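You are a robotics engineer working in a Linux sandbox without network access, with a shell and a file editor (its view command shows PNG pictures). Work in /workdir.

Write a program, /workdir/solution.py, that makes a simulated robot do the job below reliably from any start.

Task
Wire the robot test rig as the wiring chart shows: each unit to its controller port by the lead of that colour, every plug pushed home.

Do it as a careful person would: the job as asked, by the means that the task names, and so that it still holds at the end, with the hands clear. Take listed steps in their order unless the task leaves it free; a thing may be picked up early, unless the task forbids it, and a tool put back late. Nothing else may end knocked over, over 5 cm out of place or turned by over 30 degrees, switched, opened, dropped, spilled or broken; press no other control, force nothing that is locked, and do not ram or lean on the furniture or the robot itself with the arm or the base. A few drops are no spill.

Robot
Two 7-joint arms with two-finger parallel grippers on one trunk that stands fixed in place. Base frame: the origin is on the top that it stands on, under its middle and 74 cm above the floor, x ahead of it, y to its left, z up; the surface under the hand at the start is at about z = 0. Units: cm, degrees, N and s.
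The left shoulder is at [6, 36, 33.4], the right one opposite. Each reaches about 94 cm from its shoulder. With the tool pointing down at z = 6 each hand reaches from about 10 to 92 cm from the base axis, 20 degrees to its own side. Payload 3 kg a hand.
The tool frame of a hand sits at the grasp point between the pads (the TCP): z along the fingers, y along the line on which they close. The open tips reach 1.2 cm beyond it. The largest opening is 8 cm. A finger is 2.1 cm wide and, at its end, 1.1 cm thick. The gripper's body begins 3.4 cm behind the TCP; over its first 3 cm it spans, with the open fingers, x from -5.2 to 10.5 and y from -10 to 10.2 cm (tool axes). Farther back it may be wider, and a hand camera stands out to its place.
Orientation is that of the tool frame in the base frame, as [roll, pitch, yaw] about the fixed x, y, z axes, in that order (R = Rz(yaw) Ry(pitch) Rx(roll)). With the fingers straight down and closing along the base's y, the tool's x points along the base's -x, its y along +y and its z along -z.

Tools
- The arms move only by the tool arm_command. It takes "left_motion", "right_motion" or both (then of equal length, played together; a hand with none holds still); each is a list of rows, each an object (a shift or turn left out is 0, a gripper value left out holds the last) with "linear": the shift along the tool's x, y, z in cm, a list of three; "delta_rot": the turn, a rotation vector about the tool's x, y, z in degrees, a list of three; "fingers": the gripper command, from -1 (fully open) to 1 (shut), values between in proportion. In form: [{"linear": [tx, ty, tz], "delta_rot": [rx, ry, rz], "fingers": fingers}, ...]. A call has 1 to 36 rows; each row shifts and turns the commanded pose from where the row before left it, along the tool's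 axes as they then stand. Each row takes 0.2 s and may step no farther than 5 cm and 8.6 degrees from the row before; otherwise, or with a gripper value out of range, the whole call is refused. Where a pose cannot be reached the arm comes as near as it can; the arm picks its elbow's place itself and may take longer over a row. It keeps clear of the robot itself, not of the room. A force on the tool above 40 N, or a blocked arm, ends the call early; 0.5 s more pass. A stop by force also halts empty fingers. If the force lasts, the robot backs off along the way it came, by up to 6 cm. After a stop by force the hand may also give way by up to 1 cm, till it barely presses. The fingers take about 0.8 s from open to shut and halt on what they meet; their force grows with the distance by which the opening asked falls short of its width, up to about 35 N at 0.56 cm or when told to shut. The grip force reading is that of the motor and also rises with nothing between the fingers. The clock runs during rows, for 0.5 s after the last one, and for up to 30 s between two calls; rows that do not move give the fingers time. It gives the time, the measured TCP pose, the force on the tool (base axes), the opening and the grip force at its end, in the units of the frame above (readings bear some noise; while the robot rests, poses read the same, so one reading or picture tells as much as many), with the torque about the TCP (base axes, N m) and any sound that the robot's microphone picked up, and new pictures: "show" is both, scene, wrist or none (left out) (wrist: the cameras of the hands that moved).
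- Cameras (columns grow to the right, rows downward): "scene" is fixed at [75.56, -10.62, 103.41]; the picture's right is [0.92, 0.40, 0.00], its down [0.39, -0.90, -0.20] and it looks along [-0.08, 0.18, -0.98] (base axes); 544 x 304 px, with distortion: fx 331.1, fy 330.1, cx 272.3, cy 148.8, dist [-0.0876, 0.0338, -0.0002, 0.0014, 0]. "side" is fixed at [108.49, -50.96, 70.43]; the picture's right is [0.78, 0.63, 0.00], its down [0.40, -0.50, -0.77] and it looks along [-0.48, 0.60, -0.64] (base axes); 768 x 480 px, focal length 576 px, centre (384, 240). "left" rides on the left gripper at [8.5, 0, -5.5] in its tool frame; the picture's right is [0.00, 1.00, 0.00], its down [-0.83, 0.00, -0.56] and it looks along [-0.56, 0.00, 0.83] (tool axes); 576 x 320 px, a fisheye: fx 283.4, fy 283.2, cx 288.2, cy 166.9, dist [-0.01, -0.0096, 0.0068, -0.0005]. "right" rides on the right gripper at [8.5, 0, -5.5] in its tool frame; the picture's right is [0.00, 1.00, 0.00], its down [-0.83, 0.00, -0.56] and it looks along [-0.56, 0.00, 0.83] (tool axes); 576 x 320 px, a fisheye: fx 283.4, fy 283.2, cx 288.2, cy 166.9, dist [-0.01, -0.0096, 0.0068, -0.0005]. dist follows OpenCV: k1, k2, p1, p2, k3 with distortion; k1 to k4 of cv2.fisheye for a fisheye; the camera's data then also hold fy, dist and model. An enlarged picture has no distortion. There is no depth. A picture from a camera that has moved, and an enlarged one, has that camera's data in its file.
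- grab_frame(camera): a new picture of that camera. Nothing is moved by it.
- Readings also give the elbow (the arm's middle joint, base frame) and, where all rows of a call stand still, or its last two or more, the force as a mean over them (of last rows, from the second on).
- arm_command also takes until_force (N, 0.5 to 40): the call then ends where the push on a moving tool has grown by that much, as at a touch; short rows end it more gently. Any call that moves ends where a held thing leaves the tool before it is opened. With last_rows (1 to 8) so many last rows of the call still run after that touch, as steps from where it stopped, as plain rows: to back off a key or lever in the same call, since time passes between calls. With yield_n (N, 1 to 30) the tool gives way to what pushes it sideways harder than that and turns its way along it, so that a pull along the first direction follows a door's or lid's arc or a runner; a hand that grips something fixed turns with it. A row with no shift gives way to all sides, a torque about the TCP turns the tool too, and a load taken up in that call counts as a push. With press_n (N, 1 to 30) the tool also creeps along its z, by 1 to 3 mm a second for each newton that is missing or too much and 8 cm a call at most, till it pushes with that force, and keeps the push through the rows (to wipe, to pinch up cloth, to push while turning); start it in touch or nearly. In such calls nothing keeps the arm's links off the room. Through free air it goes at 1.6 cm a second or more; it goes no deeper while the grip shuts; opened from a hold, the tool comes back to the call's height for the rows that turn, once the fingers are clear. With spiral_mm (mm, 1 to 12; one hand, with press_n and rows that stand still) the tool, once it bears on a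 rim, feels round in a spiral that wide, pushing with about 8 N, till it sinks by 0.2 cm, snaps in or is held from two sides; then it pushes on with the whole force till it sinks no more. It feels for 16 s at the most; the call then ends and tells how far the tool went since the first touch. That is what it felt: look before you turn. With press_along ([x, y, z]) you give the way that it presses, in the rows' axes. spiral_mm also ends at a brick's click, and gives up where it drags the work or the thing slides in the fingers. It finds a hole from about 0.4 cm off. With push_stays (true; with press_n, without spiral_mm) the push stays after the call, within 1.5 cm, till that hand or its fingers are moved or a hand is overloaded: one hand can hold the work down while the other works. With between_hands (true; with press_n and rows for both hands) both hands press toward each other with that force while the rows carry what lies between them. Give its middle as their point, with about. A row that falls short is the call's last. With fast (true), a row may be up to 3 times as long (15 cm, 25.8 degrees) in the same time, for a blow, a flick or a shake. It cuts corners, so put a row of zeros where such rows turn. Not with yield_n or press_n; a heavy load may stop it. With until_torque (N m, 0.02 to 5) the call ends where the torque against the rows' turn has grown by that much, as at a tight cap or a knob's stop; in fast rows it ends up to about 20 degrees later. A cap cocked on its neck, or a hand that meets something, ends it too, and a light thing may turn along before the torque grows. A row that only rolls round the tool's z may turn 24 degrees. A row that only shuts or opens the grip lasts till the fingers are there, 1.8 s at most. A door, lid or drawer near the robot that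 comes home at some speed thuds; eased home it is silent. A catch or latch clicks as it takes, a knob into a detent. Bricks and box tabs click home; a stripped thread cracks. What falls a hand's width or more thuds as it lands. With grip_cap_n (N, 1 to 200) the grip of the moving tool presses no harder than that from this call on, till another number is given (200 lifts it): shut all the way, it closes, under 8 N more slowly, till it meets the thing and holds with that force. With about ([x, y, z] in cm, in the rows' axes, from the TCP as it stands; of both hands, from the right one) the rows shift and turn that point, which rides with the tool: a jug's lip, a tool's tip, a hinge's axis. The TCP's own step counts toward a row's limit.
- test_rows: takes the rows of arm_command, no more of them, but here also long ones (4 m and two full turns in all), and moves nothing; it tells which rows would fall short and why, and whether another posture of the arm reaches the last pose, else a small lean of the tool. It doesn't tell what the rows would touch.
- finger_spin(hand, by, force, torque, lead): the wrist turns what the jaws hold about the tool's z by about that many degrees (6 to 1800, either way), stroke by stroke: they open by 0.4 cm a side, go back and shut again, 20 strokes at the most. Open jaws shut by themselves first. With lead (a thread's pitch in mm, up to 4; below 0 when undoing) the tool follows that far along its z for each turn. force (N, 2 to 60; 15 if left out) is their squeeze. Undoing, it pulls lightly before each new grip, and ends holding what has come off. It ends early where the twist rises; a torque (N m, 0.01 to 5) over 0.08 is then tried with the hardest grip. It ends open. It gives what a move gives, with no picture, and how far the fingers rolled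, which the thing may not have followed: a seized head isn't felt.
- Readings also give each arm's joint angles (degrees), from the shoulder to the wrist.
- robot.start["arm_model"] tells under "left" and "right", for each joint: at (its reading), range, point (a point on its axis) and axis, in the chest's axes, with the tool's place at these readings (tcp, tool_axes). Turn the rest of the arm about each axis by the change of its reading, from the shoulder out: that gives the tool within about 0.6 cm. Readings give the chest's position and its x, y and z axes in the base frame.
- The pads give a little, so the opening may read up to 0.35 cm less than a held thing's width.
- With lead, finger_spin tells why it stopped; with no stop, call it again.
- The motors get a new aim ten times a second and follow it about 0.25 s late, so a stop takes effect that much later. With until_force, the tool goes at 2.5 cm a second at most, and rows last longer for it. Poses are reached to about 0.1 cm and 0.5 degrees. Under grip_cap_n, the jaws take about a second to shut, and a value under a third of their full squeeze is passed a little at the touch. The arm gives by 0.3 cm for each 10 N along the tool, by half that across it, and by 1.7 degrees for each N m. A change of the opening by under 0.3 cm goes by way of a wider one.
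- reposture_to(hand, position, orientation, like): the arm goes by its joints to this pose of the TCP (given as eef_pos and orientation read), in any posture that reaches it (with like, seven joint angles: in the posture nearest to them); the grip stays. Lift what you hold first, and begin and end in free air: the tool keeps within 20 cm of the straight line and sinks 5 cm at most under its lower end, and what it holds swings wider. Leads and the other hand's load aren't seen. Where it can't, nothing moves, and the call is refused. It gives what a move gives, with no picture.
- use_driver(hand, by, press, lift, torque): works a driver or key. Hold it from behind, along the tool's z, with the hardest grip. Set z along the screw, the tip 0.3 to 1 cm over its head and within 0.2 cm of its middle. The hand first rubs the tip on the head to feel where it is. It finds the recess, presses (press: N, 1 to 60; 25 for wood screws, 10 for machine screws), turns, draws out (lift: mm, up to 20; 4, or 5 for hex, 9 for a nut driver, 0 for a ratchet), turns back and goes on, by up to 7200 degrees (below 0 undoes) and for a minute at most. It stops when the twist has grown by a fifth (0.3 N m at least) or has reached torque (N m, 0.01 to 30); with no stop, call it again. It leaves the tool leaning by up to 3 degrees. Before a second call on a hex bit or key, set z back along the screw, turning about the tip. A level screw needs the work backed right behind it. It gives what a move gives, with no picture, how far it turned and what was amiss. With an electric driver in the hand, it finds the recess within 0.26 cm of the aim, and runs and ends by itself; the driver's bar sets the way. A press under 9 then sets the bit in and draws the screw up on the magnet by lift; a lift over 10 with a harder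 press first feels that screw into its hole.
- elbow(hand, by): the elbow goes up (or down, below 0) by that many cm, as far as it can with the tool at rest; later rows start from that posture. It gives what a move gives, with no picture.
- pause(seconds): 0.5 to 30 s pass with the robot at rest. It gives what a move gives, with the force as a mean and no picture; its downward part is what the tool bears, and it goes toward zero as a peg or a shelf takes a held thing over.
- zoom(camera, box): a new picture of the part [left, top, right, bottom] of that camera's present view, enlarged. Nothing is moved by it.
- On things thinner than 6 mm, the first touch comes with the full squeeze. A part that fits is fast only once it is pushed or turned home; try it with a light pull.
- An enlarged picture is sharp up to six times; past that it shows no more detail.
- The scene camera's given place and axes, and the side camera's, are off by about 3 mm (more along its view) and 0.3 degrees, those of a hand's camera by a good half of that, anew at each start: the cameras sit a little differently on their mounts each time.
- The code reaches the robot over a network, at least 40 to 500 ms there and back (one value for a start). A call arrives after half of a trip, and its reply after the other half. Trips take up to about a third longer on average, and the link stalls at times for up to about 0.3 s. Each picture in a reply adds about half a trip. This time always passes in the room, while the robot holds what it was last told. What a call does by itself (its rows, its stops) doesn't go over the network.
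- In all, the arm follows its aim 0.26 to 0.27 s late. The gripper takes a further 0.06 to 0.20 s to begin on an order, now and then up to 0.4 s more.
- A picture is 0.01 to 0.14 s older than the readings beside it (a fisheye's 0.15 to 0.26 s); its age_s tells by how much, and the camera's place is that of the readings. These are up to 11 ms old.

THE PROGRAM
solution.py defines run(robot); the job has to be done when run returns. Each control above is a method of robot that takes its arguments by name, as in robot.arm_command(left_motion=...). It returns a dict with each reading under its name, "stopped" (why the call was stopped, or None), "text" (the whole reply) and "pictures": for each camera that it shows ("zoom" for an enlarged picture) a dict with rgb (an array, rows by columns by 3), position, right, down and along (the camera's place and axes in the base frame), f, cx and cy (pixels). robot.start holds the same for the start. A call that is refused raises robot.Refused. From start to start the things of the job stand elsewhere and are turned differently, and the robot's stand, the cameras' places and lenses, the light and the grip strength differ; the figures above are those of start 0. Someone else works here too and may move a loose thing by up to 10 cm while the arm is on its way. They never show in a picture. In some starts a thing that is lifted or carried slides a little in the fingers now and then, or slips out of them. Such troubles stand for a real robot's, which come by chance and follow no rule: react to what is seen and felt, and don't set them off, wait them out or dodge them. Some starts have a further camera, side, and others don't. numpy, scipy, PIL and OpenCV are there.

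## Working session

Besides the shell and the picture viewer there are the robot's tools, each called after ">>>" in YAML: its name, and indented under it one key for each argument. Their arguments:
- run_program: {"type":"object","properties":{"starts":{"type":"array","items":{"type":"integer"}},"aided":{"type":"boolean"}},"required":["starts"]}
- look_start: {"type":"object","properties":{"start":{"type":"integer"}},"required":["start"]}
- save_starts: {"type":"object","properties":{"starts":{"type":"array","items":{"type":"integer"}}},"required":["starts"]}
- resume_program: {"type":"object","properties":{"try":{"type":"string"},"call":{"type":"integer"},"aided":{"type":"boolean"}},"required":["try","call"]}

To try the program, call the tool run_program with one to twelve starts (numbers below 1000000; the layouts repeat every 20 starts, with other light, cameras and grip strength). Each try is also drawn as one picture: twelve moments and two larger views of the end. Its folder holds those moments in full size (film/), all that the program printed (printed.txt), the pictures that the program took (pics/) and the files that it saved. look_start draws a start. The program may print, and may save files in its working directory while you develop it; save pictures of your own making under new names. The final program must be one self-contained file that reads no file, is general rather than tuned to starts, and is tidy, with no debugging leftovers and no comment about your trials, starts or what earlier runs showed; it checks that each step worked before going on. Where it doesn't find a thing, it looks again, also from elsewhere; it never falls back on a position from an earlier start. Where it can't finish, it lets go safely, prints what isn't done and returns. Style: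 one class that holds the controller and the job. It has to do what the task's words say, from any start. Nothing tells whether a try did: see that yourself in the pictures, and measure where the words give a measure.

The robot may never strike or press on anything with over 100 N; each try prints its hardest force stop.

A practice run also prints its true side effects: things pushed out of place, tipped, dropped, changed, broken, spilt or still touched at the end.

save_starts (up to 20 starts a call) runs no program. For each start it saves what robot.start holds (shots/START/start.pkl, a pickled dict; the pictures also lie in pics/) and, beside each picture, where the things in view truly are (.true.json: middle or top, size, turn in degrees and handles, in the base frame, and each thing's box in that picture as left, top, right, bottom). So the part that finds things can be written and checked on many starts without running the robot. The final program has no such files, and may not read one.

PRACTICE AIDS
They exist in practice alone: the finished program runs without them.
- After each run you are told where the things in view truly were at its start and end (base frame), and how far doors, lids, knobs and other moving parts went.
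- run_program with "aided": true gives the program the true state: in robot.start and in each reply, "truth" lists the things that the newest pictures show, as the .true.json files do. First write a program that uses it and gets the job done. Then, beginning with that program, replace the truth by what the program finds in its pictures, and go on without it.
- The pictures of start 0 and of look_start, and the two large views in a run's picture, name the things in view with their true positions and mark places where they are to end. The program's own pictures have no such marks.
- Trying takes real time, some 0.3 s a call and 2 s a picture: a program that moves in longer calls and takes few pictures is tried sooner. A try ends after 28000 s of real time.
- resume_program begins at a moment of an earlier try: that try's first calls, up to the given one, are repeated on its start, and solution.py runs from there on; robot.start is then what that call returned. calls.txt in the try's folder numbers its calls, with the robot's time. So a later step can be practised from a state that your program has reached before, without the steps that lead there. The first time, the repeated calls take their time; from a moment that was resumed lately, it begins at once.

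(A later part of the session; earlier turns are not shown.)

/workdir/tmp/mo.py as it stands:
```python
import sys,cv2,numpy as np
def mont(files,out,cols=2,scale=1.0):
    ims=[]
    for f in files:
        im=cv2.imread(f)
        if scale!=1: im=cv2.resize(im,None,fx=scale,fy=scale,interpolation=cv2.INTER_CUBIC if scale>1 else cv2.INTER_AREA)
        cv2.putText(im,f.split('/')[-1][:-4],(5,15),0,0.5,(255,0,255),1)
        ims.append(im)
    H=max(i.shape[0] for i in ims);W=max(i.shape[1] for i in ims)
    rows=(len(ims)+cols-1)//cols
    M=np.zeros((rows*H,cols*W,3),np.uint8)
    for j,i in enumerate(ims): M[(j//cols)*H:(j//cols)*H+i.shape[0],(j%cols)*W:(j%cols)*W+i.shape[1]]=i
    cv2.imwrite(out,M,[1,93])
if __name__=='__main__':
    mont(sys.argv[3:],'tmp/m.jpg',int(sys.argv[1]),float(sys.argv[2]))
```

>>> run_program:
  starts: [101,102,103,104,106,107,109,111,112,113]

```text
start 101: the program ran to its end; ended at 978 s after 385 calls; force stops 0; side effects: none; picture: runs/011_start101/film.png
truly, at the start (base frame, cm): red lead middle [56.0, 4.5, 0.3]; red plug middle [45.1, 1.6, 0.7], turned 90.0 degrees; red plug middle [45.1, 7.4, 0.7], turned 90.0 degrees; yellow lead middle [64.8, -21.8, 0.3]; yellow plug middle [54.2, -25.5, 0.7], turned 94.0 degrees; yellow plug middle [53.7, -19.7, 0.7], turned 94.0 degrees; blue lead middle [56.1, 16.9, 0.3]; blue plug middle [46.2, 11.0, 0.7], turned 106.0 degrees; blue plug middle [44.6, 16.6, 0.7], turned 106.0 degrees; white lead middle [55.5, -17.6, 0.3]; white plug middle [44.0, -20.8, 0.7], turned 67.0 degrees; white plug middle [46.3, -15.5, 0.7], turned 67.0 degrees; green lead middle [62.3, 25.7, 0.3]; green plug middle [51.7, 21.9, 0.7], turned 95.0 degrees; green plug middle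 [51.2, 27.7, 0.7], turned 95.0 degrees; purple lead middle [64.6, -37.4, 0.3]
truly, at the end (base frame, cm): red lead middle [51.8, -22.5, 1.7]; red plug middle [42.3, -33.6, 2.8], turned 89.0 degrees; red plug middle [42.3, -11.5, 2.9], turned 90.0 degrees; yellow lead middle [52.0, -15.5, 1.3]; yellow plug middle [42.3, -25.8, 2.8], turned 90.0 degrees; yellow plug middle [42.3, -4.8, 2.8], turned 88.0 degrees; blue lead middle [52.1, -7.9, 1.4]; blue plug middle [42.1, -18.0, 2.8], turned 90.0 degrees; blue plug middle [42.1, 2.1, 2.8], turned 90.0 degrees; white lead middle [51.5, 3.3, 1.8]; white plug middle [42.1, -8.1, 2.8], turned 90.0 degrees; white plug middle [42.1, 12.0, 2.8], turned 90.0 degrees; green lead middle [52.0, 9.1, 1.4]; green plug middle [42.3, -1.3, 2.8], turned 90.0 degrees; green plug middle [42.3, 19.8, 2.8], turned 89.0 degrees; purple lead middle [51.8, 16.5, 1.5]
plugged 12 maps 20

start 102: the program ran to its end; ended at 1297 s after 454 calls; force stops 0; side effects: none; picture: runs/011_start102/film.png
truly, at the start (base frame, cm): red lead middle [67.1, 9.3, 0.4]; red plug middle [57.0, 4.6, 0.6], turned 101.0 degrees; red plug middle [55.7, 10.2, 0.6], turned 98.0 degrees; yellow lead middle [64.2, -21.1, 0.4]; yellow plug middle [53.4, -17.7, 0.7], turned 57.0 degrees; yellow plug middle [56.6, -12.8, 0.6], turned 57.0 degrees; blue lead middle [72.1, 13.5, 0.4]; blue plug middle [60.7, 15.4, 0.7], turned 69.0 degrees; blue plug middle [63.1, 20.7, 0.7], turned 65.0 degrees; white lead middle [67.9, -3.4, 0.3]; white plug middle [56.8, -6.5, 0.7], turned 91.0 degrees; white plug middle [56.7, -0.7, 0.7], turned 91.0 degrees; green lead middle [77.0, 28.5, 0.1]; green plug middle [66.0, 26.4, 0.7], turned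 86.0 degrees; green plug middle [66.3, 32.1, 0.7], turned 86.0 degrees; purple lead middle [72.7, -25.2, 0.3]
truly, at the end (base frame, cm): red lead middle [54.4, -17.2, 3.0]; red plug middle [47.3, -6.5, 2.8], turned 86.0 degrees; red plug middle [47.3, -28.6, 2.8], turned -90.0 degrees; yellow lead middle [57.0, -10.4, 1.5]; yellow plug middle [47.3, -20.8, 2.8], turned 90.0 degrees; yellow plug middle [47.4, 0.3, 2.8], turned 90.0 degrees; blue lead middle [57.2, -2.9, 1.6]; blue plug middle [47.1, -13.0, 2.8], turned 90.0 degrees; blue plug middle [47.3, 7.1, 2.8], turned 90.0 degrees; white lead middle [57.1, 7.0, 1.3]; white plug middle [47.1, -3.1, 2.8], turned 90.0 degrees; white plug middle [47.1, 17.0, 2.8], turned 90.0 degrees; green lead middle [56.9, 13.9, 1.4]; green plug middle [47.3, 3.7, 2.8], turned 91.0 degrees; green plug middle [47.3, 24.8, 2.8], turned 90.0 degrees; purple lead middle [56.9, 21.4, 1.5]
plugged 12 maps 24

start 103: the program ran to its end; ended at 1065 s after 402 calls; force stops 0; side effects: none; picture: runs/011_start103/film.png
truly, at the start (base frame, cm): red lead middle [64.6, 12.2, 0.3]; red plug middle [53.3, 11.0, 0.7], turned 81.0 degrees; red plug middle [54.2, 16.8, 0.7], turned 81.0 degrees; yellow lead middle [71.0, -12.3, 0.3]; yellow plug middle [59.7, -12.4, 0.7], turned 76.0 degrees; yellow plug middle [61.1, -6.8, 0.7], turned 76.0 degrees; blue lead middle [70.5, 28.0, 0.4]; blue plug middle [59.7, 22.4, 0.7], turned 106.0 degrees; blue plug middle [60.1, 27.2, 0.7], turned 117.0 degrees; white lead middle [60.6, 0.3, 0.3]; white plug middle [52.5, -7.9, 0.7], turned 121.0 degrees; white plug middle [49.5, -2.9, 0.7], turned 121.0 degrees; green lead middle [64.4, 34.6, 0.4]; green plug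 middle [53.6, 34.0, 0.6], turned 76.0 degrees; green plug middle [54.0, 39.7, 0.7], turned 77.0 degrees; purple lead middle [68.0, -24.9, 0.3]
truly, at the end (base frame, cm): red lead middle [56.9, -12.7, 1.6]; red plug middle [47.5, -23.6, 2.9], turned 90.0 degrees; red plug middle [47.4, -1.5, 2.8], turned 89.0 degrees; yellow lead middle [57.0, -5.0, 1.4]; yellow plug middle [47.3, -15.8, 2.8], turned 90.0 degrees; yellow plug middle [47.3, 5.3, 2.8], turned 89.0 degrees; blue lead middle [57.3, 1.8, 1.6]; blue plug middle [47.2, -8.0, 2.8], turned 90.0 degrees; blue plug middle [47.3, 12.1, 2.8], turned 90.0 degrees; white lead middle [57.1, 12.0, 1.2]; white plug middle [47.1, 1.9, 2.8], turned 90.0 degrees; white plug middle [47.1, 22.0, 2.8], turned 90.0 degrees; green lead middle [56.9, 19.4, 1.8]; green plug middle [47.3, 29.8, 2.8], turned -90.0 degrees; green plug middle [47.3, 8.7, 2.8], turned -89.0 degrees; purple lead middle [56.8, 26.5, 1.5]
plugged 12 maps 22

start 104: the program ran to its end; ended at 1251 s after 467 calls; force stops 0; side effects: none; picture: runs/011_start104/film.png
truly, at the start (base frame, cm): red lead middle [61.2, 11.1, 0.3]; red plug middle [50.4, 7.7, 0.7], turned 93.0 degrees; red plug middle [50.2, 13.5, 0.7], turned 93.0 degrees; yellow lead middle [62.9, -21.5, 0.4]; yellow plug middle [51.9, -19.4, 0.6], turned 64.0 degrees; yellow plug middle [54.2, -14.1, 0.7], turned 65.0 degrees; blue lead middle [61.3, 22.8, 0.4]; blue plug middle [50.0, 18.9, 0.6], turned 99.0 degrees; blue plug middle [50.5, 24.9, 0.7], turned 97.0 degrees; white lead middle [67.3, -3.3, 0.3]; white plug middle [55.8, -4.2, 0.7], turned 80.0 degrees; white plug middle [56.8, 1.5, 0.7], turned 80.0 degrees; green lead middle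 [70.2, 27.4, 0.3]; green plug middle [58.9, 26.8, 0.7], turned 76.0 degrees; green plug middle [60.5, 33.6, 0.7], turned 73.0 degrees; purple lead middle [64.5, -24.0, 0.5]
truly, at the end (base frame, cm): red lead middle [56.7, -17.7, 1.8]; red plug middle [47.4, -6.5, 2.9], turned -91.0 degrees; red plug middle [47.3, -28.6, 2.8], turned -90.0 degrees; yellow lead middle [57.0, -10.7, 1.7]; yellow plug middle [47.3, -20.8, 2.8], turned 90.0 degrees; yellow plug middle [47.3, 0.3, 2.8], turned 90.0 degrees; blue lead middle [57.1, -2.9, 1.8]; blue plug middle [47.1, 7.1, 2.8], turned -90.0 degrees; blue plug middle [47.1, -13.0, 2.8], turned -89.0 degrees; white lead middle [57.1, 6.9, 1.3]; white plug middle [47.1, -3.1, 2.8], turned 90.0 degrees; white plug middle [47.1, 17.0, 2.8], turned 89.0 degrees; green lead middle [57.0, 14.3, 1.5]; green plug middle [47.3, 3.7, 2.8], turned 91.0 degrees; green plug middle [47.3, 24.8, 2.8], turned 90.0 degrees; purple lead middle [56.8, 21.6, 1.8]
plugged 12 maps 25

start 106: the program ran to its end; ended at 1191 s after 431 calls; force stops 0; side effects: none; picture: runs/011_start106/film.png
truly, at the start (base frame, cm): red lead middle [71.1, -0.1, 0.4]; red plug middle [60.8, -3.7, 0.7], turned 93.0 degrees; red plug middle [59.8, 1.8, 0.7], turned 95.0 degrees; yellow lead middle [65.5, -22.1, 0.4]; yellow plug middle [54.4, -24.8, 0.7], turned 88.0 degrees; yellow plug middle [54.8, -19.1, 0.7], turned 89.0 degrees; blue lead middle [61.5, 6.2, 0.3]; blue plug middle [51.3, 0.3, 0.7], turned 100.0 degrees; blue plug middle [50.4, 6.0, 0.7], turned 100.0 degrees; white lead middle [60.4, -4.0, 0.3]; white plug middle [50.6, -10.2, 0.7], turned 108.0 degrees; white plug middle [48.9, -4.6, 0.7], turned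 107.0 degrees; green lead middle [65.4, 26.9, 0.3]; green plug middle [54.2, 25.9, 0.7], turned 80.0 degrees; green plug middle [55.2, 31.6, 0.7], turned 80.0 degrees; purple lead middle [67.2, -25.5, 0.4]
truly, at the end (base frame, cm): red lead middle [56.8, -22.4, 1.7]; red plug middle [47.3, -33.6, 2.8], turned 90.0 degrees; red plug middle [47.3, -11.5, 2.8], turned 90.0 degrees; yellow lead middle [57.0, -15.5, 1.4]; yellow plug middle [47.3, -25.8, 2.8], turned 90.0 degrees; yellow plug middle [47.3, -4.7, 2.8], turned 89.0 degrees; blue lead middle [57.0, -7.4, 1.3]; blue plug middle [47.1, -18.0, 2.8], turned 90.0 degrees; blue plug middle [47.1, 2.1, 2.8], turned 90.0 degrees; white lead middle [57.2, 2.1, 1.5]; white plug middle [47.1, -8.1, 2.8], turned 91.0 degrees; white plug middle [47.1, 12.0, 2.8], turned 90.0 degrees; green lead middle [57.0, 9.3, 1.4]; green plug middle [47.3, -1.3, 2.8], turned 91.0 degrees; green plug middle [47.3, 19.8, 2.8], turned 90.0 degrees; purple lead middle [56.8, 16.3, 1.5]
plugged 12 maps 25

start 107: the program ran to its end; ended at 949 s after 373 calls; force stops 0; side effects: none; picture: runs/011_start107/film.png
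truly, at the start (base frame, cm): red lead middle [51.3, 5.8, 0.3]; red plug middle [40.0, 6.2, 0.7], turned 73.0 degrees; red plug middle [41.7, 11.8, 0.7], turned 73.0 degrees; yellow lead middle [53.0, -13.0, 0.3]; yellow plug middle [43.5, -18.6, 0.7], turned 101.0 degrees; yellow plug middle [41.5, -13.0, 0.7], turned 106.0 degrees; blue lead middle [58.1, 15.8, 0.3]; blue plug middle [46.9, 18.0, 0.7], turned 64.0 degrees; blue plug middle [49.4, 23.2, 0.7], turned 64.0 degrees; white lead middle [56.9, -10.5, 0.4]; white plug middle [45.7, -7.3, 0.7], turned 63.0 degrees; white plug middle [49.0, -2.4, 0.7], turned 61.0 degrees; green lead middle [50.4, 30.6, 0.3]; green plug middle [40.2, 25.7, 0.7], turned 100.0 degrees; green plug middle [39.2, 31.4, 0.7], turned 100.0 degrees; purple lead middle [61.5, -27.1, 0.3]
truly, at the end (base frame, cm): red lead middle [46.9, -17.8, 1.6]; red plug middle [37.4, -28.6, 2.9], turned 90.0 degrees; red plug middle [37.3, -6.5, 2.9], turned 89.0 degrees; yellow lead middle [47.0, -10.2, 1.4]; yellow plug middle [37.3, -20.8, 2.8], turned 91.0 degrees; yellow plug middle [37.3, 0.3, 2.8], turned 90.0 degrees; blue lead middle [47.1, -3.1, 1.6]; blue plug middle [37.1, -13.0, 2.8], turned 90.0 degrees; blue plug middle [37.1, 7.1, 2.8], turned 90.0 degrees; white lead middle [47.2, 6.8, 1.3]; white plug middle [37.2, -3.1, 2.8], turned 90.0 degrees; white plug middle [37.2, 17.0, 2.8], turned 90.0 degrees; green lead middle [47.0, 14.1, 1.6]; green plug middle [37.3, 3.7, 2.9], turned 89.0 degrees; green plug middle [37.3, 24.8, 2.9], turned 89.0 degrees; purple lead middle [46.9, 21.4, 1.5]
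plugged 12 maps 21

start 109: the program ran to its end; ended at 2290 s after 649 calls; force stops 0; side effects: none; picture: runs/011_start109/film.png
truly, at the start (base frame, cm): red lead middle [61.2, 25.8, 0.3]; red plug middle [50.9, 21.3, 0.7], turned 98.0 degrees; red plug middle [50.0, 27.1, 0.7], turned 98.0 degrees; yellow lead middle [66.9, 3.9, 0.3]; yellow plug middle [58.3, -3.5, 0.7], turned 116.0 degrees; yellow plug middle [55.8, 1.8, 0.7], turned 116.0 degrees; blue lead middle [68.2, 36.0, 0.3]; blue plug middle [58.3, 30.2, 0.7], turned 106.0 degrees; blue plug middle [56.7, 35.8, 0.7], turned 106.0 degrees; white lead middle [63.0, 12.9, 0.3]; white plug middle [51.6, 10.9, 0.7], turned 85.0 degrees; white plug middle [52.1, 16.7, 0.7], turned 85.0 degrees; green lead middle [59.5, 46.9, 0.3]; green plug middle [48.2, 46.8, 0.7], turned 75.0 degrees; green plug middle [49.7, 52.4, 0.7], turned 75.0 degrees; purple lead middle [68.2, -9.0, 0.3]
truly, at the end (base frame, cm): red lead middle [56.8, -2.3, 1.6]; red plug middle [47.3, -13.6, 2.9], turned 91.0 degrees; red plug middle [47.3, 8.5, 2.8], turned 90.0 degrees; yellow lead middle [57.0, 4.9, 1.3]; yellow plug middle [47.3, -5.8, 2.8], turned 91.0 degrees; yellow plug middle [47.3, 15.3, 2.8], turned 90.0 degrees; blue lead middle [57.2, 12.1, 1.5]; blue plug middle [47.1, 2.0, 2.8], turned 90.0 degrees; blue plug middle [47.1, 22.1, 2.8], turned 90.0 degrees; white lead middle [57.2, 22.0, 1.4]; white plug middle [47.1, 11.9, 2.8], turned 91.0 degrees; white plug middle [47.1, 32.0, 2.8], turned 89.0 degrees; green lead middle [57.0, 29.2, 1.5]; green plug middle [47.3, 18.7, 2.8], turned 92.0 degrees; green plug middle [47.3, 39.8, 2.8], turned 88.0 degrees; purple lead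 middle [65.6, 46.5, 0.4]
plugged 10 maps 40

start 111: the program ran to its end; ended at 1404 s after 442 calls; force stops 0; side effects: none; picture: runs/011_start111/film.png
truly, at the start (base frame, cm): red lead middle [59.0, -2.5, 0.3]; red plug middle [47.7, -2.2, 0.7], turned 74.0 degrees; red plug middle [49.1, 2.3, 0.7], turned 81.0 degrees; yellow lead middle [65.5, -12.5, 0.2]; yellow plug middle [54.7, -15.9, 0.7], turned 93.0 degrees; yellow plug middle [54.5, -10.1, 0.7], turned 93.0 degrees; blue lead middle [53.7, 6.0, 0.3]; blue plug middle [42.2, 5.8, 0.7], turned 78.0 degrees; blue plug middle [43.6, 11.4, 0.7], turned 76.0 degrees; white lead middle [55.4, -13.2, 0.5]; white plug middle [44.1, -11.9, 0.7], turned 68.0 degrees; white plug middle [46.2, -6.5, 0.7], turned 68.0 degrees; green lead middle [56.6, 30.0, 0.3]; green plug middle [47.9, 22.8, 0.7], turned 115.0 degrees; green plug middle [45.4, 28.1, 0.7], turned 115.0 degrees; purple lead middle [64.4, -23.8, 0.3]
truly, at the end (base frame, cm): red lead middle [46.8, -22.6, 1.6]; red plug middle [37.4, -33.6, 2.9], turned 90.0 degrees; red plug middle [37.4, -11.5, 2.9], turned 90.0 degrees; yellow lead middle [46.9, -14.8, 1.9]; yellow plug middle [37.3, -4.7, 2.8], turned -90.0 degrees; yellow plug middle [37.3, -25.8, 2.8], turned -89.0 degrees; blue lead middle [47.1, -7.8, 1.5]; blue plug middle [37.1, -18.0, 2.8], turned 91.0 degrees; blue plug middle [37.1, 2.1, 2.8], turned 90.0 degrees; white lead middle [47.1, 1.7, 1.5]; white plug middle [37.1, -8.1, 2.8], turned 90.0 degrees; white plug middle [37.1, 12.0, 2.8], turned 89.0 degrees; green lead middle [47.0, 9.1, 1.3]; green plug middle [37.3, -1.3, 2.8], turned 90.0 degrees; green plug middle [37.3, 19.8,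 2.8], turned 89.0 degrees; purple lead middle [46.7, 17.0, 1.9]
plugged 12 maps 24

start 112: the program ran to its end; ended at 1178 s after 426 calls; force stops 0; side effects: none; picture: runs/011_start112/film.png
truly, at the start (base frame, cm): red lead middle [50.0, -4.4, 0.4]; red plug middle [39.3, -1.6, 0.7], turned 62.0 degrees; red plug middle [41.8, 3.5, 0.7], turned 60.0 degrees; yellow lead middle [52.0, -21.4, 0.3]; yellow plug middle [41.1, -24.4, 0.7], turned 91.0 degrees; yellow plug middle [41.1, -18.6, 0.7], turned 91.0 degrees; blue lead middle [52.1, 9.2, 0.3]; blue plug middle [41.0, 12.2, 0.7], turned 60.0 degrees; blue plug middle [43.9, 17.2, 0.7], turned 60.0 degrees; white lead middle [57.7, -5.4, 0.4]; white plug middle [47.4, -9.4, 0.7], turned 95.0 degrees; white plug middle [46.0, -4.5, 1.1], turned 99.0 degrees; green lead middle [58.5, 29.0, 0.3]; green plug middle [48.0, 24.9, 0.7], turned 96.0 degrees; green plug middle [47.3, 30.7, 0.7], turned 96.0 degrees; purple lead middle [54.2, -37.8, 0.3]
truly, at the end (base frame, cm): red lead middle [46.8, -22.5, 1.9]; red plug middle [37.3, -11.5, 2.8], turned -90.0 degrees; red plug middle [37.3, -33.6, 2.8], turned -90.0 degrees; yellow lead middle [47.0, -15.1, 1.4]; yellow plug middle [37.4, -25.8, 2.9], turned 91.0 degrees; yellow plug middle [37.3, -4.7, 2.8], turned 90.0 degrees; blue lead middle [47.1, -8.0, 1.5]; blue plug middle [37.1, -18.0, 2.8], turned 91.0 degrees; blue plug middle [37.1, 2.1, 2.8], turned 90.0 degrees; white lead middle [47.2, 1.8, 1.7]; white plug middle [37.1, -8.1, 2.8], turned 90.0 degrees; white plug middle [37.1, 12.0, 2.8], turned 90.0 degrees; green lead middle [46.9, 9.2, 1.2]; green plug middle [37.3, -1.3, 2.8], turned 91.0 degrees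; green plug middle [37.3, 19.8, 2.8], turned 89.0 degrees; purple lead middle [46.9, 16.5, 1.5]
plugged 12 maps 22

start 113: the program ran to its end; ended at 575 s after 201 calls; force stops 0; side effects: rig red lead is still touched; picture: runs/011_start113/film.png
truly, at the start (base frame, cm): red lead middle [68.6, 7.7, 0.3]; red plug middle [57.5, 5.5, 0.7], turned 87.0 degrees; red plug middle [57.8, 11.3, 0.7], turned 86.0 degrees; yellow lead middle [63.9, -19.0, 0.3]; yellow plug middle [52.7, -20.6, 0.7], turned 83.0 degrees; yellow plug middle [53.4, -14.9, 0.7], turned 83.0 degrees; blue lead middle [58.9, 3.7, 0.3]; blue plug middle [48.2, 7.9, 0.7], turned 54.0 degrees; blue plug middle [51.6, 12.6, 0.7], turned 54.0 degrees; white lead middle [60.7, -5.6, 0.3]; white plug middle [49.2, -5.5, 0.7], turned 75.0 degrees; white plug middle [50.7, 0.1, 0.7], turned 75.0 degrees; green lead middle [64.6, 26.6, 0.3]; green plug middle [53.4, 25.2, 0.7], turned 82.0 degrees; green plug middle [54.2, 30.9, 0.7], turned 82.0 degrees; purple lead middle [63.3, -32.5, 0.3]
truly, at the end (base frame, cm): red lead middle [71.4, -1.2, 34.7]; red plug middle [71.6, 8.2, 34.6], turned -10.0 degrees; red plug middle [72.8, 9.6, 31.6], turned -44.0 degrees; yellow lead middle [57.0, -10.3, 1.5]; yellow plug middle [47.3, -20.8, 2.8], turned 90.0 degrees; yellow plug middle [47.3, 0.3, 2.9], turned 89.0 degrees; blue lead middle [58.9, 3.7, 0.3]; blue plug middle [48.2, 7.9, 0.7], turned 54.0 degrees; blue plug middle [51.6, 12.6, 0.7], turned 54.0 degrees; white lead middle [57.2, 7.0, 1.6]; white plug middle [47.1, -3.1, 2.8], turned 91.0 degrees; white plug middle [47.1, 17.0, 2.8], turned 90.0 degrees; green lead middle [57.0, 14.3, 1.5]; green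 plug middle [47.3, 3.7, 2.8], turned 91.0 degrees; green plug middle [47.3, 24.8, 2.8], turned 90.0 degrees; purple lead middle [63.3, -32.5, 0.3]
all
    try: out = f(**k)
               ~^^^^^
    return self._answer()
           ~~~~~~~~~~~~^^
Refused: row 1 steps farther than a row can; nothing moved

plugged 6 maps 11
```

```bash
cd /workdir; python3 tmp/ev.py runs/011_start{109,113} | cut -c1-150 | tail -42; tail -32 runs/011_start113/log.txt | head -12 | cut -c1-250; grep -A16 "== blue first 7" runs/011_start103/log.txt | cut -c1-250 | tail -9;  python3 tmp/ev.py runs/011_start{102,103} | grep "^t="
```

```text
13 red LAY [2 9 8] [3 4 10] 11 (L, np.float64(19), array([19 , 1, 2, 26, 0]))
14 red LAY [17 -17 67] [16 -16 83] 14 (L, np.float64(21), array([19, 4, 2, 12 , 0]))
15 red LAY [18 -15 89] [26 -12 94] 13 (L, np.float64(19), array([16, -0, 2, 36, 0])) !!row 5 (left hand): F changed by as much as was asked
16 red LAY [18 -15 91] [26 -12 97] 15 (L, np.float64(23), array([20, -1, 2, -42, 0]))
17 red first 3 [19 -19 101] snap
18 red second 0 [25 -20 100] snap
19 purple LAY [10 -31 14] [9 -26 11] 17 (L, np.float64(28), array([17, 29, 2, 95 , 0]))
20 purple LAY [19 13 90] [21 10 92] 6 (L, np.float64(20), array([19 , 36, 2, 16, 0]))
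21 purple LAY [15 17 86] [17 18 77] 9 (L, np.float64(20), array([20, 32 , 2, 6, 0]))
22 purple LAY [14 13 76] [17 14 75] 9 (L, np.float64(20), array([19, 33, 2, 6, 0]))
23 purple LAY [16 14 95] [18 15 81] 9 (L, np.float64(20), array([19, 36, 2, 6, 0]))
24 purple LAY [16 18 79] [16 17 98] 9 (L, np.float64(20), array([19, 33, 2, 6, 0]))
25 purple LAY [16 16 77] [14 15 84] 8 (L, np.float64(20), array([20, 35, 2, 6, 0]))
26 purple LAY [15 16 80] [17 17 76] 10 (L, np.float64(20), array([20, 31, 2, 6, 0]))
27 purple LAY [17 12 96] [18 13 82] 9 (L, np.float64(20), array([19, 33 , 2, 6, 0]))
28 purple first 11 [12 14 70] SHIFT purple LAY [12 14 70] [16 15 77] 8 (L, np.float64(20), array([19, 35, 2, 6, 0]))
29 purple LAY [15 16 83] [16 18 77] 9 (L, np.float64(20), array([19, 34, 2, 6, 0]))
30 purple LAY [15 15 88] [16 16 78] 9 (L, np.float64(20), array([20, 32, 2, 6, 0]))
31 purple LAY [17 13 93] [18 14 83] 9 (L, np.float64(20), array([19 , 35, 2, 6, 0]))
32 purple LAY [15 16 86] [16 17 79] 8 (L, np.float64(20), array([20, 36, 2, 6, 0]))
33 purple LAY [15 16 84] [17 18 75] 9 (L, np.float64(20), array([20, 31 , 2, 6, 0]))
34 purple LAY [14 13 84] [17 13 80] 8 (L, np.float64(20), array([20, 33, 2, 6, 0]))
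35 purple LAY [16 14 92] [17 16 80] 10 (L, np.float64(20), array([19, 36, 2, 6, 0]))
36 purple LAY [15 16 87] [16 18 76] 9 (L, np.float64(20), array([19, 34 , 2, 6, 0]))
37 purple LAY [16 14 93] [17 16 82] 9 (L, np.float64(20), array([18, 36, 2, 6, 0]))
38 purple LAY [14 17 94] [16 18 81] 6 (L, np.float64(20), array([20, 36 , 2, 6, 0]))
39 purple LAY [15 16 84] [17 18 76] 10 (L, np.float64(20), array([19, 32, 2, 6, 0]))
40 purple LAY [17 13 98] [18 14 85] 7 (L, np.float64(20), array([20, 36 , 2, 6, 0]))
t=2289 
runs/011_start113
1 green LAY [6 29 -7] [5 23 -7] 2 (L, np.float64(19), array([16, 33, 2, 206, 0]))
2 green first 10 [11 15 84] snap
3 green second 6 [19 13 79] snap
4 yellow LAY [5 -22 -5] [5 -16 -5] 4 (R, np.float64(20), array([16 , -35, 2, -186, 0]))
5 yellow first 1 [11 -17 -88] snap
6 yellow second 5 [22 -15 -90] snap
7 white LAY [1 -6 -15] [3 -1 -15] 12 (L, np.float64(20), array([19, 11, 2, 183, 0]))
8 white first 9 [21 -8 104] held-1.32,-0.91,3.2 snap
9 white second 4 [27 -4 106] snap
10 red LAY [9 3 -3] [10 9 -8] 17 (R, np.float64(15), array([16 , -32, 2, -95 , 0]))
11 red LAY [19 -14 -95] [17 -17 -86] 28 (R, np.float64(8), array([24, -18, 2, -95 , 0])) **#201 arm_command REFUSED row 1 steps farther than a row can
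t=574 
Traceback (most recent call last):
  File "solution.py", line 1106, in run
    j.run()
    ~~~~~^^
  File "solution.py", line 1044, in run
    self.wire()
    ~~~~~~~~~^^
  File "solution.py", line 1031, in wire
    self.begin_lead(layers, colour)
    ~~~~~~~~~~~~~~~^^^^^^^^^^^^^^^^
  File "solution.py", line 980, in begin_lead
    self.lay(*plan)
t=1297 0 r -0.07 0.82 1.0; 1 y -0.01 0.87 1.0; 2 b -0.03 0.84 1.0; 3 r -0.02 0.8 0.9; 4 w 0.06 0.93 1.0; 5 y -0.06 0.89 0.9; 6 g -0.07 0.79 1.0; 7 b 0.1 0.85 1.0; 8 p -0.04 0.75 1.0; 9 w -0.03 0.77 1.0; 10 g -0.02 0.79 1.0; 11 p -0.02 0.77 0.9
t=1065 0 r 0.05 0.79 1.0; 1 y -0.01 0.87 1.0; 2 b 0.06 0.8 1.0; 3 r -0.01 0.81 1.0; 4 w 0.03 0.9 1.0; 5 y 0.03 0.93 0.8; 6 g -0.05 0.87 1.0; 7 b 0.15 0.89 1.0; 8 p -0.01 0.85 1.0; 9 w -0.01 0.84 1.0; 10 g -0.05 0.86 1.0; 11 p -0.01 0.85 0.9
```

```bash
cd /workdir && grep -B14 "REFUSED" runs/011_start113/log.txt | cut -c1-230; grep -A22 -E "== blue (first|second) 7" runs/011_start103/log.txt | cut -c1-260 | tail -12; python3 tmp/mo.py 3 0.6 runs/011_start109/map{19,20,21,22,28,40}.png runs/011_start113/map{10,11}.png runs/011_start109/map15.png
```

```text
#189 t=530 r8 [ 16.87 -32.74  11.03 -95.1    0.1 ] err[-0.04 -0.02  0.03] F[-0.4, -0.5, 0.4] w2.27 {'until_force': 5} 
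#190 t=534 l15 [ 18.94  19.88  30.01   0.1  -12.  ] err[-0.06 -0.12  0.01] F[-0.2, 0.7, -0.4] w8.01 r15 [ 18.94 -20.02  29.96   0.2  -12.2 ] err[-0.06 -0.02 -0.04] F[0.6, -0.4, -0.3] w7.99  
#191 zoom {'camera': 'left', 'box': [125, 0, 451, 240]}
#192 zoom {'camera': 'right', 'box': [125, 0, 451, 240]}
ready True False
== red LAY [ 19.02 -14.47 -95.84] [ 17.4  -17.19 -86.25] 28.3 ('right', np.float64(8.5), array([ 24.06, -18.32,   2.19, -95.  ,   0.  ]))
#193 t=540 l16 [  5.84  46.93  30.23  -0.2  -10.  ] err[-0.16 -0.1   0.23] F[-0.9, -0.4, -0.9] w8.01 r16 [ 17.57 -23.21  13.15 -95.7    0.2 ] err[-0.02  0.14 -0.14] F[-0.8, -0.6, 0.3] w7.99  
#194 zoom {'camera': 'right', 'box': [188, 10, 388, 210]}
#195 t=542 r3 [ 17.57 -22.84   7.24 -95.6    0.  ] err[-0.07  0.01 -0.05] F[-0.2, -0.3, -0.4] w1.59  
#196 t=544 r4 [ 17.63 -22.81   3.11 -95.9   -0.  ] err[-0.01  0.04  0.02] F[0.7, -0.5, -0.1] w1.59  
#197 t=546 r6 [ 17.64 -22.85   1.78 -95.9    0.  ] err[ 0.   -0.01  0.11] F[-0.1, 0.1, 0.5] w1.59 {'until_force': 4} 
#198 t=548 r6 [ 17.59 -22.88   1.29 -95.9   -0.1 ] err[-0.05 -0.04  0.08] F[-0.1, -0.2, 0.0] w1.59 {'until_force': 4} 
#199 t=549 r2 [ 17.59 -22.88   1.3  -95.9   -0.  ] err[-0.04 -0.03  0.07] F[-0.2, 0.1, -0.6] w0.55  
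#200 t=574 r36 [ 25.66   2.06  35.9  -95.     0.1 ] err[ 0.46  7.11 18.87] F[-0.2, 0.3, 0.6] w0.55 {'until_force': 5} 
#201 arm_command REFUSED row 1 steps farther than a row can; nothing moved
held [-1.22  0.   -0.91] -0.1
#250 t=666 r3 [ 3.29  5.15  3.79 -0.06 17.1 ] err[0.08 0.05 0.08] F[-0.2, -0.7, 0.1] w1.12  
#251 t=667 r3 [ 3.22  5.03  3.64 -0.06 17.  ] err[ 0.06 -0.03 -0.01] F[-0.3, -0.3, -0.9] w1.12  
#252 t=675 r2 [ 1.3   5.01  3.75  0.14 15.5 ] err[-1.87 -0.04  0.1 ] F[0.5, -0.2, -0.2] w1.12 {'press_n': 22, 'spiral_mm': 4} STOP row 2 (right hand): it sank and bears again, or is held from two sides the right tool went since the first touch: [-0.47, 0.01, 0
pressed [ 0.09 -0.09  0.04] False
#253 t=677 r11 [ 1.3   5.01  3.75  0.14 15.5 ] err[-0.4  0.   0. ] F[0.4, -0.4, -0.7] w1.12 {'until_force': 3} STOP row 5 (right hand): the force on the tool changed by as much as was asked
#254 t=678 r2 [ 1.3   5.    3.85  0.14 15.5 ] err[ 0.   -0.01  0.1 ] F[0.8, 1.0, 0.2] w2.33  
#255 t=682 r7 [ 2.1   4.97 10.88  0.14 15.5 ] err[-0.03 -0.04 -0.12] F[-0.1, 1.1, 0.9] w2.33 {'until_force': 5} 
#256 t=685 l11 [ 18.94  19.92  30.05  -0.26 -12.  ] err[-0.06 -0.08  0.05] F[0.1, -0.1, -0.3] w7.94 r11 [ 18.97 -19.98  30.     0.24 -12.2 ] err[-0.03  0.02  0.  ] F[0.8, 0.7, -0.5] w7.99  
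#257 zoom {'camera': 'left', 'box': [125, 0, 451, 240]}
#258 zoom {'camera': 'right', 'box': [125, 0, 451, 240]}
cost green 1.7 0.0
```

View /workdir/tmp/m.jpg

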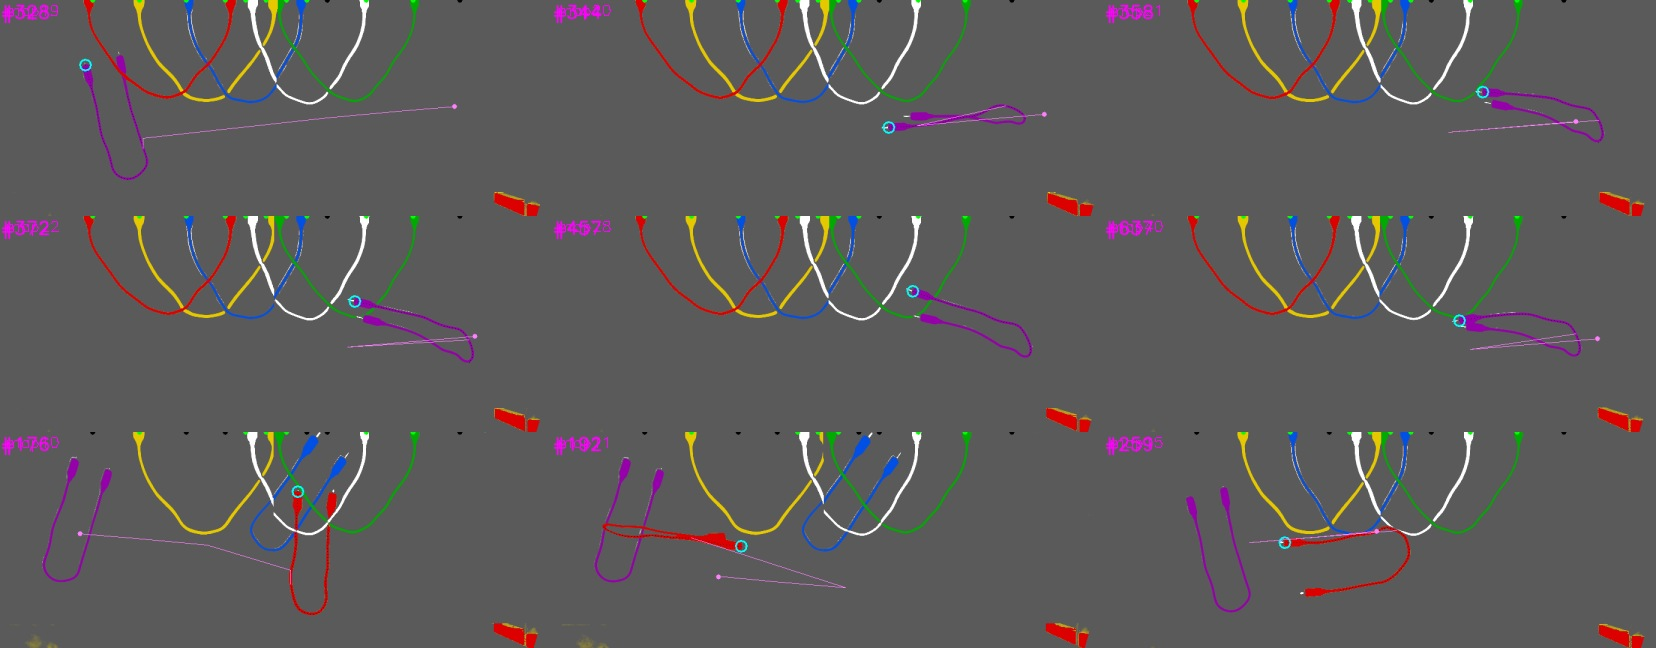

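```bash
cd /workdir && for r in runs/011_* runs/010_*; do python3 tmp/ev.py $r | grep -E "NOSNAP|!!|\*\*" | sed "s|^|${r:5} |" | sed -E 's/LAY.*\)\)/LAY/' | cut -c1-140; done; grep -h "^pressed" runs/011_*/log.txt | tr -d '[' | awk '$NF=="True"{printf "%.1f\n",$2}' | sort -n | uniq -c | tr '\n' ' '; grep -A22 -E "== red (first|second) 0" runs/011_start103/log.txt | grep -E "held|press" | cut -c1-300
```

```text
011_start103 14 blue second 7 [26 -3 -106] NOSNAP0.09
011_start106 8 yellow first 1 [10 -10 -67] !!the grip missed
011_start107 6 yellow second 1 [25 -15 100] !!row 3 (left hand): the held thing left the tool
011_start109 15 red LAY !!row 5 (left hand): F changed by as much as was asked
011_start113 11 red LAY **#201 arm_command REFUSED row 1 steps farther than a row can; nothing moved
010_start2 14 blue to 2 [20 -3 -116] F F SHIFT 20 L 11 [10 7 2 30 0] !!row 5 (left hand): F changed by as much as was asked
      1 -0.3      15 -0.2      50 -0.1      27 -0.0      12 0.0       6 0.1 held [-1.27  0.   -0.91] -0.7
#166 t=437 r2 [  1.3  -30.72   3.75   0.14  14.4 ] err[-1.56 -0.11  0.03] F[0.1, -0.6, 0.1] w1.15 {'press_n': 22, 'spiral_mm': 4} STOP row 2 (right hand): it sank and bears again, or is held from two sides the right tool went since the first touch: [-0.55, -0.01, 0.06] heard: snap
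pressed [ 0.02 -0.12  0.04] True
```

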